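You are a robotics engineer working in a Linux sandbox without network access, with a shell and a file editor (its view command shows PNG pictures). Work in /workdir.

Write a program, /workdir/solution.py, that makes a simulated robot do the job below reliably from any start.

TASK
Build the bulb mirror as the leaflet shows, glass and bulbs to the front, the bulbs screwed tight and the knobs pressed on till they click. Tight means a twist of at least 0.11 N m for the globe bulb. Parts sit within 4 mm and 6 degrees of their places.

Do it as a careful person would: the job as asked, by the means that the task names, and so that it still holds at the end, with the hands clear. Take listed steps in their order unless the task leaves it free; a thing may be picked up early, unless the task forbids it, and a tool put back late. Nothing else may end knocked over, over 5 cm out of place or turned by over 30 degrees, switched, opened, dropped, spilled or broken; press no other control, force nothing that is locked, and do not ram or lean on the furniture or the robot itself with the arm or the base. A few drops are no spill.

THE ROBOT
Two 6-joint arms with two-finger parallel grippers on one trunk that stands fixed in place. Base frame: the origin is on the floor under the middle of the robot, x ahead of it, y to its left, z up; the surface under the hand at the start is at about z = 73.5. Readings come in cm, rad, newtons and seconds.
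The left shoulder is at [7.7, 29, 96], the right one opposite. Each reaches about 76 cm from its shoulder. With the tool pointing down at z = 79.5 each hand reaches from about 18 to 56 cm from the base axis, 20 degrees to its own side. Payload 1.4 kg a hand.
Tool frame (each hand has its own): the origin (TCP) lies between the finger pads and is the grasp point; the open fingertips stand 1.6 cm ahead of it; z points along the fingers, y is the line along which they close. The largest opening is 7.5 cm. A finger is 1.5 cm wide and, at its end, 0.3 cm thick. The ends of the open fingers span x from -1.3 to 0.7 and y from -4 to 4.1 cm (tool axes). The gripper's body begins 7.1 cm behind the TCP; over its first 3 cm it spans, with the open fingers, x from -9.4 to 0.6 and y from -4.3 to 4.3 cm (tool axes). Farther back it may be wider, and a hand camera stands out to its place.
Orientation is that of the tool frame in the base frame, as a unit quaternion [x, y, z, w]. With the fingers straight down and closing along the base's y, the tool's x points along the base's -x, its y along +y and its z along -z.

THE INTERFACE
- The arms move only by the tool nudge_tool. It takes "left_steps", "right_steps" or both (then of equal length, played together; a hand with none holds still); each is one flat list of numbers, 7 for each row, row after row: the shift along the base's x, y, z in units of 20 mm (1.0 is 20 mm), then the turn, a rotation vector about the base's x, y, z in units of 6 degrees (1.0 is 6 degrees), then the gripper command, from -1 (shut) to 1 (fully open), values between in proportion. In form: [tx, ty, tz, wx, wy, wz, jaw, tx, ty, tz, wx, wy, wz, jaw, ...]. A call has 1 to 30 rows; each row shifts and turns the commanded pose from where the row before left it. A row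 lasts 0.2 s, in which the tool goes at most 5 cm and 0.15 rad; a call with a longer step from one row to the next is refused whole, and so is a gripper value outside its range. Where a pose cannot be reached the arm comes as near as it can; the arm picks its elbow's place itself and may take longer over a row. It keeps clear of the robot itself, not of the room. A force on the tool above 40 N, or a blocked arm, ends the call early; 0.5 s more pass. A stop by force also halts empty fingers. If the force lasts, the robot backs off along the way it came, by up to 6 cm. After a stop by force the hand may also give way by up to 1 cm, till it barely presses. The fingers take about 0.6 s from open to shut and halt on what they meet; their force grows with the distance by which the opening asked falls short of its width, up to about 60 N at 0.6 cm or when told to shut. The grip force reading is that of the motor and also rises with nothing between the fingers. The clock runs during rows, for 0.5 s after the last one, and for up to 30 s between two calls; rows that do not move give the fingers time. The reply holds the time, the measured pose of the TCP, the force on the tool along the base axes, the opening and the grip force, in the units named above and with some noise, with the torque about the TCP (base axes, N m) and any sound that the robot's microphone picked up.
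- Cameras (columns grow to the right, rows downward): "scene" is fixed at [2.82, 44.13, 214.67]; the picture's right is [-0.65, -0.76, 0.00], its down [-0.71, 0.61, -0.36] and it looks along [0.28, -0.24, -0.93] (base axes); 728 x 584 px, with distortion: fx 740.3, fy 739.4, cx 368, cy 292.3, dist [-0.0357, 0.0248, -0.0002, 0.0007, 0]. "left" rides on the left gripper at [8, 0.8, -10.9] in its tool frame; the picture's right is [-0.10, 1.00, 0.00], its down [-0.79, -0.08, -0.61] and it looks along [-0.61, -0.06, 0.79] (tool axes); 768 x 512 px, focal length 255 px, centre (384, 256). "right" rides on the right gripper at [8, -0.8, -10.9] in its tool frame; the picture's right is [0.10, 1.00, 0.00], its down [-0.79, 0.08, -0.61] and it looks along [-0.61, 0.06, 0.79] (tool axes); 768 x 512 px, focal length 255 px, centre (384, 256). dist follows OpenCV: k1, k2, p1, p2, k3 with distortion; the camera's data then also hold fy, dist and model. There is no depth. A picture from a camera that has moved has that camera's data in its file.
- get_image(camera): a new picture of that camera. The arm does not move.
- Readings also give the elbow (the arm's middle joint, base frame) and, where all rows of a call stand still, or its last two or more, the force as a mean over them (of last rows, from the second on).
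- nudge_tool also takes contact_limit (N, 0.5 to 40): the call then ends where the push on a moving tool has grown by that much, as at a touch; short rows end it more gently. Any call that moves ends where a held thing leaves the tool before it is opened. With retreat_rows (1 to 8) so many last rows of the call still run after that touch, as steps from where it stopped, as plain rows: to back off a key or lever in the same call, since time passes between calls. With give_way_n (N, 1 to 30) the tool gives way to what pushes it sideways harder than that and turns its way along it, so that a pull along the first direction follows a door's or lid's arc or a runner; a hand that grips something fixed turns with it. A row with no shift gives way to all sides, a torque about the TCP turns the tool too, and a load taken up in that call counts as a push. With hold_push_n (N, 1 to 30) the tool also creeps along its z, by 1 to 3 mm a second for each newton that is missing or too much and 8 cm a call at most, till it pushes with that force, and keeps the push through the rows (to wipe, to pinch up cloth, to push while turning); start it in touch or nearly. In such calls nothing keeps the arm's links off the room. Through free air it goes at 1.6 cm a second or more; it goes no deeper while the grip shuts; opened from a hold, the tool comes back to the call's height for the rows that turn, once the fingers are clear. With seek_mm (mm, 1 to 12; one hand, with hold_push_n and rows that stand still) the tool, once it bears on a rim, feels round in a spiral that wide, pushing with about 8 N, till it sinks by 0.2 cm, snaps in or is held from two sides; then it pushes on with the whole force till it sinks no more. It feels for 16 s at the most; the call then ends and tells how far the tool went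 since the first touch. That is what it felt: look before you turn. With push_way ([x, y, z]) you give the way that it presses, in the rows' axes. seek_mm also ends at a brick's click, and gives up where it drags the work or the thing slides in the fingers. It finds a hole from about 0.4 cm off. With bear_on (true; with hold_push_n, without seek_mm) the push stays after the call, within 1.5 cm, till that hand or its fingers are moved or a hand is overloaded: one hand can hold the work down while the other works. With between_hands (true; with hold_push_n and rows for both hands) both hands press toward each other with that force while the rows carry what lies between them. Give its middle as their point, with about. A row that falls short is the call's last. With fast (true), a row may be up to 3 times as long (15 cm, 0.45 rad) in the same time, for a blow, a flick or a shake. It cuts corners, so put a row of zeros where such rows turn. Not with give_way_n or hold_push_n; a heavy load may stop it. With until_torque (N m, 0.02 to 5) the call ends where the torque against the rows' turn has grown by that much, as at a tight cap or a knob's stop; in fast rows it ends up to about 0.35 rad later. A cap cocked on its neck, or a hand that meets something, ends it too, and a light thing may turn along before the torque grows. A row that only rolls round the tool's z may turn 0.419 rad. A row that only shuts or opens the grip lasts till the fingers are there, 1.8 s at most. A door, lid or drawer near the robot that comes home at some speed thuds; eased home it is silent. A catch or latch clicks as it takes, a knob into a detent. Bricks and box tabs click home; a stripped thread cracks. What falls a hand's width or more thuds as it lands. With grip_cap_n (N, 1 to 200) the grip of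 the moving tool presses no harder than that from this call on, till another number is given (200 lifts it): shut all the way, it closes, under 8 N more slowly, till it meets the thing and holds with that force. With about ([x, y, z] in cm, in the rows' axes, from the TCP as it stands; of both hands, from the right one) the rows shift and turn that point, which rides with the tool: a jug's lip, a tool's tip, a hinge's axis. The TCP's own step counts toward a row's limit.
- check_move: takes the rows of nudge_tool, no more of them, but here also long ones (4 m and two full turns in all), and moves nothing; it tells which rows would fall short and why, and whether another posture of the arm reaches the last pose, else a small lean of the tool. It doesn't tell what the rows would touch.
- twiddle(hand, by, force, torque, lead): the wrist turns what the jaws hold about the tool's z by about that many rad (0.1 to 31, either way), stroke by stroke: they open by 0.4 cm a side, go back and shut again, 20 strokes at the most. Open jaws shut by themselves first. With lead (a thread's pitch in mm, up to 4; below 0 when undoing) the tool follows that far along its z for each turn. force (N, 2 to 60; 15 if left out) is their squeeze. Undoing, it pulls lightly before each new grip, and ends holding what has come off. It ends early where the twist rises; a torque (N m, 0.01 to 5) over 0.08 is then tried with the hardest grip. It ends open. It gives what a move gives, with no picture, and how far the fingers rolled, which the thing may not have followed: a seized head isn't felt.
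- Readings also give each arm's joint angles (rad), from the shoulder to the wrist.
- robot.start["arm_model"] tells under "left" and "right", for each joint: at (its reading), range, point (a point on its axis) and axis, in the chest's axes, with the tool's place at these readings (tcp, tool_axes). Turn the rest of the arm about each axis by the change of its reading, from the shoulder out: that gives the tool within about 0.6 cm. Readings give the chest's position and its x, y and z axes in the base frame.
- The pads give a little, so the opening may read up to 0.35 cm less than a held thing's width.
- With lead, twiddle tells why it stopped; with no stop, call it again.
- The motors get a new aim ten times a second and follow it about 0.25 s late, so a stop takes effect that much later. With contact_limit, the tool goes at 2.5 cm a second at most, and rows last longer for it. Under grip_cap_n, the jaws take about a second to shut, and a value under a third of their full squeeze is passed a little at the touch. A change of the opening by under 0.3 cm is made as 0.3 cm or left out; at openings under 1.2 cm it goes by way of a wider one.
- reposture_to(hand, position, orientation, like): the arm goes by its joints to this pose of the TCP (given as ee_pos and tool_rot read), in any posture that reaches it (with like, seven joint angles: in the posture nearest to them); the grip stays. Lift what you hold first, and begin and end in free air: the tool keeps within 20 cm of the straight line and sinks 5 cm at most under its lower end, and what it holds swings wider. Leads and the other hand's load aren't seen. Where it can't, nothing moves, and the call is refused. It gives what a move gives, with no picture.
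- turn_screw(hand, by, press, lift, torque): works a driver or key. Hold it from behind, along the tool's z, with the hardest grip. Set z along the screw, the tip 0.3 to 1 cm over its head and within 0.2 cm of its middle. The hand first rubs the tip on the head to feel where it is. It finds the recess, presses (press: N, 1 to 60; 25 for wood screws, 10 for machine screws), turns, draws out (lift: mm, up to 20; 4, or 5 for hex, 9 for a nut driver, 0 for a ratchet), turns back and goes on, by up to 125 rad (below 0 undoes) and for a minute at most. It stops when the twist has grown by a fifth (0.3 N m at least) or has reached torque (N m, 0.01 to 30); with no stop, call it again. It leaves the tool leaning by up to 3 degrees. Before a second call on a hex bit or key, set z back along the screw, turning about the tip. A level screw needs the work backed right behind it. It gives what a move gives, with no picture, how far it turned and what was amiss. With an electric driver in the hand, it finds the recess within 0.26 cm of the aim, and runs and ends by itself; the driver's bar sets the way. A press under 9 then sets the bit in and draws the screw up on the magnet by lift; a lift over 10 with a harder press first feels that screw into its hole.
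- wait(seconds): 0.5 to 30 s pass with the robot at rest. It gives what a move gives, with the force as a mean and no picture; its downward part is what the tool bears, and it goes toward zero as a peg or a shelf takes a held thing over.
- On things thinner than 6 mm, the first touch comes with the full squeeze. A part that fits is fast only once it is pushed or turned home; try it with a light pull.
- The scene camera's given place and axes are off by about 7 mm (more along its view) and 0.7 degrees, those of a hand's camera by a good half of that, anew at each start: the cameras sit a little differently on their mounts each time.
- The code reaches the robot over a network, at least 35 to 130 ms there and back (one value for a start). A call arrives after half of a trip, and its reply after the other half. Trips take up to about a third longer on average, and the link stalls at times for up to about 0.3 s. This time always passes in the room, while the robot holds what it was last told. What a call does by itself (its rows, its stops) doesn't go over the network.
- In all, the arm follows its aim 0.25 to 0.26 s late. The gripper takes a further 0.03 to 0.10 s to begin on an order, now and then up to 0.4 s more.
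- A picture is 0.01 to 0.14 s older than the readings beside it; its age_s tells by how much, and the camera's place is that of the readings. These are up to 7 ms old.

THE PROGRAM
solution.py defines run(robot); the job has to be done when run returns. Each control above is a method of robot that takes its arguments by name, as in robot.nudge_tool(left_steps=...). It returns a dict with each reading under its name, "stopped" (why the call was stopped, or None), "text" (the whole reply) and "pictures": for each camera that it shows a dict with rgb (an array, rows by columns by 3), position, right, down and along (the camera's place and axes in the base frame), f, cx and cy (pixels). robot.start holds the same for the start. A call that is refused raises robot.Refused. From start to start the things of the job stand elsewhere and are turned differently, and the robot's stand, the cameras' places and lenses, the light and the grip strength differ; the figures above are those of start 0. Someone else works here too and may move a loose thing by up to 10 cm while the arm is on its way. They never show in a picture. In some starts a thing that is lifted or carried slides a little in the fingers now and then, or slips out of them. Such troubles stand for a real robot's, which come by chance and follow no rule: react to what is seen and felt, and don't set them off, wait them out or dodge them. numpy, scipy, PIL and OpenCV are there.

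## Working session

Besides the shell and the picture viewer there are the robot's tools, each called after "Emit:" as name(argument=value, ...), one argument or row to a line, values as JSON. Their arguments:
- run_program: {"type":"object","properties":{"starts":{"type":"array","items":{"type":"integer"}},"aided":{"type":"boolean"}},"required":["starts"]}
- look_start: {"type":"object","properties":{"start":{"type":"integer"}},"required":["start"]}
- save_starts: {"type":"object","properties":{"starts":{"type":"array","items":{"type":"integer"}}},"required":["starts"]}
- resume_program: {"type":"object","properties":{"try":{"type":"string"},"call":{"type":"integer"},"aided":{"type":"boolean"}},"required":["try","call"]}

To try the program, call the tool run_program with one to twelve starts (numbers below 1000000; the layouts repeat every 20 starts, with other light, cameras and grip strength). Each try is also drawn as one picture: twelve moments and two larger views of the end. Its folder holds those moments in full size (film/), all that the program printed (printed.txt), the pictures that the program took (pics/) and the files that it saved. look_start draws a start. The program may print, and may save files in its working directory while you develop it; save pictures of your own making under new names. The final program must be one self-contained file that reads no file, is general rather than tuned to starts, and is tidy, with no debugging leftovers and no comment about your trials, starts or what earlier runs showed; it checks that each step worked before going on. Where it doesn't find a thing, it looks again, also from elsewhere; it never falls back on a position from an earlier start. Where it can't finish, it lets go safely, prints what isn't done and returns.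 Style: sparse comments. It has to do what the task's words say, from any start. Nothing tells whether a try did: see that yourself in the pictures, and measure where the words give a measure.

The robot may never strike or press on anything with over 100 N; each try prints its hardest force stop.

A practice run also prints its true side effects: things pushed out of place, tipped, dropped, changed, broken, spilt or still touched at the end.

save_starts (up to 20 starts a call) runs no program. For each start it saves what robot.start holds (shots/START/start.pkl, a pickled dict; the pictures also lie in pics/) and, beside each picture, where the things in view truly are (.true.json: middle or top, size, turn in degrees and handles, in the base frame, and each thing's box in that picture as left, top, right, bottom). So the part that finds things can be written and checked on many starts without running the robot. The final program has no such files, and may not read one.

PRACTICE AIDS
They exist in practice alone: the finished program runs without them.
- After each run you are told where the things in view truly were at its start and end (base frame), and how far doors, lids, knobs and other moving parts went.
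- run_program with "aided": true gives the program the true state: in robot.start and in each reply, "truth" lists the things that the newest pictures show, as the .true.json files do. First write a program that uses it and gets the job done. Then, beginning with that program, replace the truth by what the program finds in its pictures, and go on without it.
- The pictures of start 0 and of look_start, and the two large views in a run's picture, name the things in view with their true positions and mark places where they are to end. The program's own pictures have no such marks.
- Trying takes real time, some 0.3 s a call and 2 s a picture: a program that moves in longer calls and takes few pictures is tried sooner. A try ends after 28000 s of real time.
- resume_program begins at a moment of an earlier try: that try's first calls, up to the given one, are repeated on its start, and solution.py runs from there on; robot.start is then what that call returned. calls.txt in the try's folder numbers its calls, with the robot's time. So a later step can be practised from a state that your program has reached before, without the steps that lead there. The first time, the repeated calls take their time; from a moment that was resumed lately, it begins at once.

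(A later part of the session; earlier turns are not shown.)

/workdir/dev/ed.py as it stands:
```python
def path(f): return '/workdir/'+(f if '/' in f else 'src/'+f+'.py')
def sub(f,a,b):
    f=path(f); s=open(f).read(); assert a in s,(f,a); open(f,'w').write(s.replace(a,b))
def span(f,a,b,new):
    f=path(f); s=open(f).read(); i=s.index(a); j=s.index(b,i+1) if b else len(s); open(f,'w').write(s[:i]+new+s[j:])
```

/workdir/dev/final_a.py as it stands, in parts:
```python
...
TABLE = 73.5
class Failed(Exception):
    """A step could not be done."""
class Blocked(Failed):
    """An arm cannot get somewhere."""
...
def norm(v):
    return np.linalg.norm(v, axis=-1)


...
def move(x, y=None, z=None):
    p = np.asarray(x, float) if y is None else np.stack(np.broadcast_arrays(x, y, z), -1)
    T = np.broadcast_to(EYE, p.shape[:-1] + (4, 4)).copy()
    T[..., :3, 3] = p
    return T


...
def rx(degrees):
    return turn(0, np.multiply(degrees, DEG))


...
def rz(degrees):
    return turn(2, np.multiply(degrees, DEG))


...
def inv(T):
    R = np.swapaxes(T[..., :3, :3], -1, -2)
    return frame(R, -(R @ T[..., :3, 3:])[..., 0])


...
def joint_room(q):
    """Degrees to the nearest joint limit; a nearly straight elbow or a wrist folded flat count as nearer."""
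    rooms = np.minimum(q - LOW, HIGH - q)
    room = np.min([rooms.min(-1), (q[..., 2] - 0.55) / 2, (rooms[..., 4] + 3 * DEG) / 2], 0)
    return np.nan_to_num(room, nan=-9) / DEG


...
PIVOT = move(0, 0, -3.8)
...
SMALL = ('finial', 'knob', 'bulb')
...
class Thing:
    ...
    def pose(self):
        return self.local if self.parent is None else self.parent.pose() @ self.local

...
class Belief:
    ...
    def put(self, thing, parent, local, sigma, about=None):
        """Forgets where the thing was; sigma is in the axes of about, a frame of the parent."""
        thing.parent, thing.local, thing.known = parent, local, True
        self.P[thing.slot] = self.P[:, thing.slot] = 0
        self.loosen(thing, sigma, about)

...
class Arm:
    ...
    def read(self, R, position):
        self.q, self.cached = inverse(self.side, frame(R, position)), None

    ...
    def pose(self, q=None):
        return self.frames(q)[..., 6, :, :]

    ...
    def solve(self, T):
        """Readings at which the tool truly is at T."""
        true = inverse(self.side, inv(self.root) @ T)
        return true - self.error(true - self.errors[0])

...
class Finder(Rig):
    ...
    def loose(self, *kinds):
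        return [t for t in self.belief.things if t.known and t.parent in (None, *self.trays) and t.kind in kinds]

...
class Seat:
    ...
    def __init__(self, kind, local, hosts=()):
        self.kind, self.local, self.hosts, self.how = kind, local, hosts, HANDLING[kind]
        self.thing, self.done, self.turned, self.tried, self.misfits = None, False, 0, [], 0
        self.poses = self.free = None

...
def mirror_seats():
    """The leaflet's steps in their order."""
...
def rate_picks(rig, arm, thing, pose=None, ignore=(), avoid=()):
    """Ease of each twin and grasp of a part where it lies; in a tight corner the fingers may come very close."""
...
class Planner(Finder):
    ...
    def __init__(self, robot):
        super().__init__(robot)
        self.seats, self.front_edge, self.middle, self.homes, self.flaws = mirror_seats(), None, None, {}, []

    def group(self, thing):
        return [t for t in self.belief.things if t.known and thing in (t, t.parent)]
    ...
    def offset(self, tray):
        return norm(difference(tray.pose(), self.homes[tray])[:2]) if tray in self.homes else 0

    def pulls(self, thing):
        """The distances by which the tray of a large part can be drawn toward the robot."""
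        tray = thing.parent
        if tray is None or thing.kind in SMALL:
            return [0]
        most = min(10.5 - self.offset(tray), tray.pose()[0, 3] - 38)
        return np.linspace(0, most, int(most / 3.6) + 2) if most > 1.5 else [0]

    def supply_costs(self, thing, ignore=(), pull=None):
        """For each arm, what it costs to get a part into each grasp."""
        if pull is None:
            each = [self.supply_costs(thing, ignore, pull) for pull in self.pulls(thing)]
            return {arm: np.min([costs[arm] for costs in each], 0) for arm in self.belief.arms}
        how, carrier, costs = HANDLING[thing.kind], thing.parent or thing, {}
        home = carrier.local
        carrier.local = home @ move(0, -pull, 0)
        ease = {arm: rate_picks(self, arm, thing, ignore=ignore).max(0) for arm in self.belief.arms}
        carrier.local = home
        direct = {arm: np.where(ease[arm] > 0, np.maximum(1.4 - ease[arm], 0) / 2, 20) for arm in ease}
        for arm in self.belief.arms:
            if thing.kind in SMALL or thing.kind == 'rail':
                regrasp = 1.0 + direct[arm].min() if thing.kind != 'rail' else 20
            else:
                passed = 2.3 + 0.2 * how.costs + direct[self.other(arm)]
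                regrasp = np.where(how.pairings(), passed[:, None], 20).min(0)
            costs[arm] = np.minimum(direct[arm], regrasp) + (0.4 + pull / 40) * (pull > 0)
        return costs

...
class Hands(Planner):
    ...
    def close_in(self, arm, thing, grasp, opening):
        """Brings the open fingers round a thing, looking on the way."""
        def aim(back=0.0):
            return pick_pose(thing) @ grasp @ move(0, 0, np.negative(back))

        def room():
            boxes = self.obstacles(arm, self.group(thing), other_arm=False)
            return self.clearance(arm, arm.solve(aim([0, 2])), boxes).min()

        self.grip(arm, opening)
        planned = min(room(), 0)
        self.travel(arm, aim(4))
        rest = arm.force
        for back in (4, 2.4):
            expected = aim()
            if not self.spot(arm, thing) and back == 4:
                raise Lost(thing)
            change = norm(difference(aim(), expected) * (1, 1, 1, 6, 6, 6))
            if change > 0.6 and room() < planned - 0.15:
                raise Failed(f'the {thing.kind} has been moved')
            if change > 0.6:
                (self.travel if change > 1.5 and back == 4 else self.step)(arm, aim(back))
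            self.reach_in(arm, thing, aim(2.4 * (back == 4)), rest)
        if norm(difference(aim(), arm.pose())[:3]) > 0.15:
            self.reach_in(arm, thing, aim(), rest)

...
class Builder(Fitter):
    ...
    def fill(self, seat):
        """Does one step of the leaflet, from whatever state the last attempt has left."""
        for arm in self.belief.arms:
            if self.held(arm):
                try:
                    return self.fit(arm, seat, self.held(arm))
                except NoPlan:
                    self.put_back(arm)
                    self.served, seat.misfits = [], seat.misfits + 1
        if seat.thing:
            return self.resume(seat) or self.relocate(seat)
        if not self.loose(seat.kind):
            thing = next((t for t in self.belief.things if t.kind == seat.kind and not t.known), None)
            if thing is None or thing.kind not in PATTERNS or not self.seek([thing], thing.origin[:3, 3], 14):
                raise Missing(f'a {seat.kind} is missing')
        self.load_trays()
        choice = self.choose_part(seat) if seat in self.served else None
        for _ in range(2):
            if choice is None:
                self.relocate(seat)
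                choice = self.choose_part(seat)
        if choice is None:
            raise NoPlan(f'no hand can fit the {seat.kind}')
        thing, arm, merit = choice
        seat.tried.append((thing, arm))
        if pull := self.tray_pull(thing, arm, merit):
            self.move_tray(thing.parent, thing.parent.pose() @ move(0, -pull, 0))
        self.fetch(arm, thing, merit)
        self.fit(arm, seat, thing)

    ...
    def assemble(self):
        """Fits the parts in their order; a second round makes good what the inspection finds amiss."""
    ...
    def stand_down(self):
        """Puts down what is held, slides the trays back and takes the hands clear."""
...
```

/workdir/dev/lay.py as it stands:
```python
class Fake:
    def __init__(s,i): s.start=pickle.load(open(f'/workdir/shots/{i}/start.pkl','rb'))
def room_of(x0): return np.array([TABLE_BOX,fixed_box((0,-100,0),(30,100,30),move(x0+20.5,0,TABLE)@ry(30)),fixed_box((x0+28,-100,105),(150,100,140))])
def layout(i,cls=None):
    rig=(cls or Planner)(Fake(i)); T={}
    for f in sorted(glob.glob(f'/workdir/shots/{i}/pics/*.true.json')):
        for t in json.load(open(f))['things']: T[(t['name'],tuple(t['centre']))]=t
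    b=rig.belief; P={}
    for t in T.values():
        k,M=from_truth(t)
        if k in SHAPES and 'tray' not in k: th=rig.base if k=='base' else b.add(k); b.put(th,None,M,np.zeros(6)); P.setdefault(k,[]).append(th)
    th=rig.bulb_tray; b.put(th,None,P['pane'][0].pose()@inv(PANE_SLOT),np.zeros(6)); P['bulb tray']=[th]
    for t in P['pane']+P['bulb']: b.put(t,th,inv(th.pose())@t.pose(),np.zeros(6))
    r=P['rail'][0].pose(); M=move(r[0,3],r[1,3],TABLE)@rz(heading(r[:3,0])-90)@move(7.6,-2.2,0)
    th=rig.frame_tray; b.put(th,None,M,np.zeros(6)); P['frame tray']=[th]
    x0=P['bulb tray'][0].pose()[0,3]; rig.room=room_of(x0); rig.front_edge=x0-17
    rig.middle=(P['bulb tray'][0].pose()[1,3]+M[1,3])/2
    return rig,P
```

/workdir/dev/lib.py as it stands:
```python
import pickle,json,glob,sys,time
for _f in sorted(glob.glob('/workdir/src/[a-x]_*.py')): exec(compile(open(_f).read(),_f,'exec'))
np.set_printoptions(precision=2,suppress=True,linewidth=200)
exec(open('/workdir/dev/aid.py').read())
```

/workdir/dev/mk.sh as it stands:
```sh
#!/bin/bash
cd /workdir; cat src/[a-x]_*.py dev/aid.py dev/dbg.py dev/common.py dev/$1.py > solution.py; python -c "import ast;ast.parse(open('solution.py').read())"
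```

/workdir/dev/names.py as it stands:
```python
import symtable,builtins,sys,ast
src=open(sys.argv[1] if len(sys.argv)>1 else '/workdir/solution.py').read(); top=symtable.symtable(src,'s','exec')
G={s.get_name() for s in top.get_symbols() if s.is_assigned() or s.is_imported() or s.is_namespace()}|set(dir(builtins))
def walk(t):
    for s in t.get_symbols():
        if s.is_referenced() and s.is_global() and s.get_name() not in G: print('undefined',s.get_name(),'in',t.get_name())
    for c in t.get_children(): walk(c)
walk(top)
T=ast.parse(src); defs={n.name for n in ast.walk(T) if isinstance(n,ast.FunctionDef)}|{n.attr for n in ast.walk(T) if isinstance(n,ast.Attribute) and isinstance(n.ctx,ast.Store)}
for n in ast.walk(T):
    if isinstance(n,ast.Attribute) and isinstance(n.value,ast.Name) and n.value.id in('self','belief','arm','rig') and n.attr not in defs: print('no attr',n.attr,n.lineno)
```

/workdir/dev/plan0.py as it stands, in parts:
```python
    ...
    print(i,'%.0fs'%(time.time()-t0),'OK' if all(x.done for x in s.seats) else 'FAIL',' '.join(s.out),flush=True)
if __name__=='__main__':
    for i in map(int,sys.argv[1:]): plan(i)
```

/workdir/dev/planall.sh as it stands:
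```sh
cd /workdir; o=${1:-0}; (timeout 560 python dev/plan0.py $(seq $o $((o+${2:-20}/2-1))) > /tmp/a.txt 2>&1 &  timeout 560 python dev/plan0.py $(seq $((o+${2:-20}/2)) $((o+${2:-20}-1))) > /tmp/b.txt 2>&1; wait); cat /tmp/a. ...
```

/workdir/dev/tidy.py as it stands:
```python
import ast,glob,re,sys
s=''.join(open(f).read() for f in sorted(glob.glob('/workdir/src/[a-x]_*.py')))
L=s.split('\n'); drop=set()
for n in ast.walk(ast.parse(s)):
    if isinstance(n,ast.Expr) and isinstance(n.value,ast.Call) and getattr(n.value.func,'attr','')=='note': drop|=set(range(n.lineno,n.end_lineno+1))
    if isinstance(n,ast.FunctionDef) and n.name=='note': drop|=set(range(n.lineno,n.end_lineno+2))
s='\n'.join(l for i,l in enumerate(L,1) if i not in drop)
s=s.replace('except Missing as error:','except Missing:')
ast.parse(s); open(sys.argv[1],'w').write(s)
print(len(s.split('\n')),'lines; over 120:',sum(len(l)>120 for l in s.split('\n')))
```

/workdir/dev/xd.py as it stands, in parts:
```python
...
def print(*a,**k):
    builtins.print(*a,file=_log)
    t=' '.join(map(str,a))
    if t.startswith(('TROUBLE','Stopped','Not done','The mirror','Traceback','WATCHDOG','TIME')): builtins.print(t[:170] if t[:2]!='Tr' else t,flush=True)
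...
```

View /workdir/v/a.png

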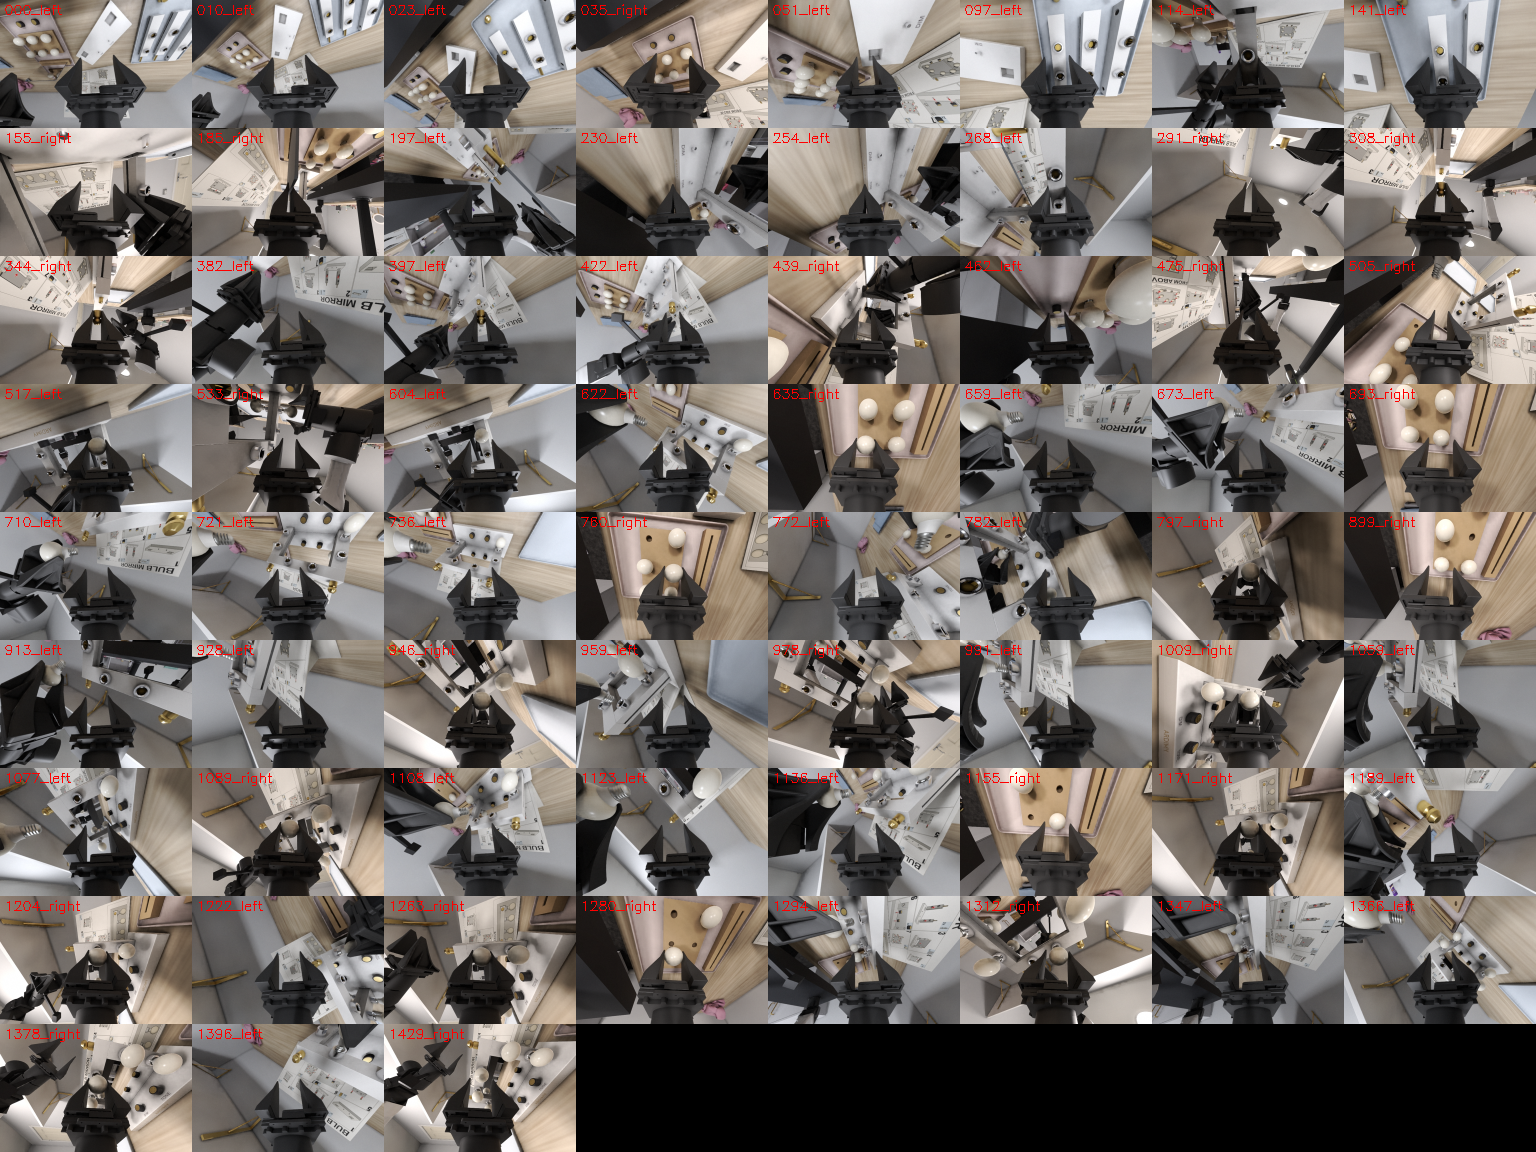

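```bash
cd /workdir && cat > dev/t.py <<'EOF'
exec(open('/workdir/dev/ed.py').read())
sub('h_plan','''        """The distances by which the tray of a large part can be drawn toward the robot."""
        tray = thing.parent
        if tray is None or thing.kind in SMALL:
            return [0]
''','''        """The distances by which a part's tray can be drawn toward the robot; for a bulb that is a last resort."""
        tray = thing.parent
        if tray is None or thing.kind in SMALL and not (thing.kind == 'bulb' and self.retrying):
            return [0]
''')
sub('h_plan',"""        self.seats, self.front_edge, self.middle, self.homes, self.flaws = mirror_seats(), None, None, {}, []
""","""        self.seats, self.front_edge, self.middle, self.homes, self.flaws = mirror_seats(), None, None, {}, []
        self.retrying = False
""")
sub('h_plan',"""            if thing.kind in SMALL or thing.kind == 'rail':
                regrasp = 1.0 + direct[arm].min() if thing.kind != 'rail' else 20
""","""            if thing.kind in SMALL or thing.kind == 'rail':
                regrasp = 1.0 + direct[arm].min() if thing.kind in ('knob', 'finial') else 20
""")
sub('g_grasp',"self.thing, self.done, self.turned, self.tried, self.misfits = None, False, 0, [], 0","self.thing, self.done, self.turned, self.tried, self.misfits, self.attempts = None, False, 0, [], 0, 0")
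sub('k_build','''last attempt has left."""
''','''last attempt has left."""
        self.retrying, seat.attempts = seat.attempts > 0, seat.attempts + 1
''')
sub('i_hands',"""                raise Failed(f'the {thing.kind} has been moved')
""","""                raise Failed(f'the {thing.kind} has been moved')
            if not joint_room(arm.solve(aim())) > -0.5:
                raise Blocked(f'the {thing.kind} lies out of the {arm.name} arm\\'s reach')
""")
EOF
python dev/t.py; cat > dev/t2.py <<'EOF'
exec(open('/workdir/dev/plan0.py').read().split("if __name__")[0])
s,P=layout(7,Dry); s.out=[]; s.rng=np.random.default_rng(0)
s.area=np.array([(s.front_edge-1,s.bulb_tray.pose()[1,3]-24),(s.front_edge+37,s.frame_tray.pose()[1,3]+22)])
s.base.local=move(56.9,11.4,TABLE)@rz(-108)
s.bulb_tray.local=move(2.2,1.7,0)@s.bulb_tray.local
bulbs=s.loose('bulb'); last=min(bulbs,key=lambda b:norm(b.pose()[:2,3]-(55.6,-9)))
last.local=last.local@PIVOT@rx(-14)@inv(PIVOT)
print(last.pose()[:3,3])
for seat in s.seats[:-1]:
    t=next(t for t in s.loose(seat.kind) if t is not last)
    s.belief.put(t,s.base,seat.local,np.zeros(6)); seat.thing=t; seat.done=True
print([ (a.name,rate_picks(s,a,last).max(0).round(2)) for a in s.belief.arms])
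s.assemble(); print(s.out, s.seats[-1].done, s.offset(s.bulb_tray))
s.park=lambda a:None; s.stand_down(); print(s.out,s.offset(s.bulb_tray),s.flaws)
EOF
python dev/t2.py; sh dev/planall.sh 0 20; cut -c1-260 /tmp/c.txt
```

```text
[55.1  -8.18 78.37]
[('left', array([-9., -9., -9., -9., -9., -9., -9.])), ('right', array([-9., -9., -9., -9., -9., -9., -9.]))]
['TROUBLE[there is no place for the mirror from which a bulb can be fitted]', 'STAND(57,11|-18)x1', 'trayr19/19', 'buR150'] True 10.533073116082592
['TROUBLE[there is no place for the mirror from which a bulb can be fitted]', 'STAND(57,11|-18)x1', 'trayr19/19', 'buR150', 'trayr19/19'] 0.13880991876108723 []
20
0 16s OK (46,19|-81) STAND(47,16|30)x3 dl37/41 dl5/5 trayl12/12 poL poL hand paL STAND(51,18|30)x11 pl6(50,18|30) raL trayl11/11 fiL fiL knL knL buR120 buR135 buR150 buR150 buR150 buR150
1 13s OK (35,12|114) STAND(44,11|20)x3 relay dl36/36 poL poL hand paL STAND(44,11|20)x5 raL fiL fiL knL knR STAND(48,9|0)x6 pl8(47,12|8) pl5(48,9|3) buR90 buR105 buR150 buL105 buR150 buR150
2 10s OK (42,6|82) STAND(43,4|-50)x3 dl49/49 poL poL paR STAND(51,6|-10)x11 pr12(49,8|-31) pr11(52,7|-11) raL fiR fiL knL knL buL120 buR90 buR120 buR120 buR150 buR150
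3 22s OK (34,1|-32) STAND(41,3|30)x2 relay dl24/24 poL poL STAND(33,-1|0)x1 pl18(32,-0|2) paR STAND(49,1|0)x11 pr24(48,2|-1) raL fiR fiL knL relay knR buR105 buR105 buR150 buR105 buR150 buR150
4 10s OK (35,15|-94) STAND(41,4|-40)x3 dl21/21 poL poL paR STAND(49,4|0)x11 pr6(42,7|-32) pr19(48,5|-4) raL fiL fiL knL knL buR90 buR90 buR150 buR120 buR150 buR150
5 10s OK (38,-2|-4) STAND(37,-3|-10)x3 dl4/4 poL poL paR STAND(49,-1|0)x11 pl18(50,-2|2) raL fiR fiL knL knR buR120 buR105 buR150 buR120 buR150 buR135
6 11s OK (53,-3|-79) STAND(41,-4|-40)x3 dr18/18 trayl13/13 poL poL trayr19/19 paR trayr18/18 STAND(51,-4|-10)x11 pr5(44,-2|-43) pr18(52,-5|-7) raL trayl13/13 fiR fiL knR knR buR120 buR90 buR150 buR90 buR150 buR120
7 11s OK (52,9|-94) STAND(46,14|30)x3 dl43/46 dl5/5 trayl13/13 poL poL trayr13/13 hand paL trayr13/13 STAND(52,14|30)x11 pl3(46,12|27) pl9(51,14|26) raL trayl13/13 fiL fiL knL knL buR120 buR135 buR150 buR90 buR150 buR150
8 11s OK (50,1|-3) STAND(49,-2|-60)x6 dr22/22 trayl13/13 poL poL trayr19/19 paR trayr19/19 raL trayl14/14 fiL fiL STAND(50,-2|-61)x2 knL knR STAND(61,2|10)x6 pr21(57,3|-27) pr19(62,2|8) buR105 buR135 buR150 buR135 buR150 buR150
9 9s OK (46,12|14) STAND(48,15|30)x3 dl7/7 trayl6/6 poL poL hand paL STAND(48,15|29)x11 raL fiL fiL knL knL buR105 buR135 buR150 buR120 buR150 buR150
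10 16s OK (36,-3|-114) STAND(40,-0|-50)x3 dr24/24 poL poL paR STAND(48,2|0)x11 pr7(37,3|-42) pr25(48,1|2) raL fiR fiL knL relay knR buR120 buR90 buR135 buR90 buR150 buR120
11 10s OK (35,8|-134) STAND(40,6|-30)x3 dl39/39 poL poL paR STAND(48,8|-0)x11 pl5(42,9|-32) pr18(48,8|1) raL fiL fiL knL knL buR90 buR105 buR150 buR120 buR150 buR150
12 14s OK (42,5|-116) STAND(43,4|-50)x3 dl25/25 poL poL paR STAND(49,8|10)x11 pr12(37,7|-44) pl9(41,12|-38) pr25(49,7|9) raL fiL fiL knL relay knR buR120 buR105 buR150 buR120 buR150 buR150
13 19s OK (42,-4|120) STAND(39,-7|-50)x3 dl55/63 dr9/9 poL poL paR STAND(49,-1|-10)x11 pr11(35,-1|-47) pr26(43,-4|-4) pl9(49,-3|-6) pr4(49,-1|-12) raL fiR fiL knL relay knR buR90 buR90 buR150 buR120 buR150 buR150
14 11s OK (36,-4|3) STAND(36,-5|-10)x3 dl6/6 STAND(36,-3|-10)x3 dl5/5 poL poL paR STAND(46,-3|-10)x11 pl14(46,-4|-6) raL fiR fiL knL knR buR105 buR90 buR120 buR90 buR150 buR120
15 11s OK (45,4|142) STAND(44,1|-40)x3 dl61/65 dr5/5 poL poL trayr14/14 paR trayr13/13 STAND(52,1|-10)x11 pr3(45,3|-38) pr17(53,0|-4) raL fiR fiL knR knL buR105 buR105 buR150 buR120 buR150 buR150
16 13s OK (35,2|-19) STAND(40,0|-30)x3 dl8/8 poL poL paR STAND(48,2|-0)x11 pl6(43,3|-25) pr15(47,2|-4) raL fiR fiL knL relay knR buR105 buR90 buR135 buR105 buR150 buR150
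17 14s OK (36,-1|68) STAND(38,-0|-10)x3 dl30/30 poL poL paR STAND(48,2|0)x11 pl15(47,1|-0) raL fiR fiL knL relay knR buR105 buR90 buR135 buR90 buR150 buR135
18 11s OK (56,18|-14) STAND(43,17|30)x3 relay dl20/20 trayl19/19 poL poL trayr13/13 hand paL trayr13/13 STAND(51,17|30)x11 pl12(50,19|25) pl4(51,17|30) raL trayl18/18 fiL fiL knL knL buR120 buR120 buR150 buR150 buR150 buR150
19 8s OK (35,12|72) STAND(44,11|20)x14 dl20/20 poL poL hand paL raL fiL fiL knR knL buR105 buR120 buR120 buL150 buR150 buR150
```

```bash
cd /workdir && python dev/tidy.py /tmp/final.py && python dev/names.py /tmp/final.py; sh dev/mk.sh xf; python dev/names.py | head
```

```text
3057 lines; over 120: 0
```

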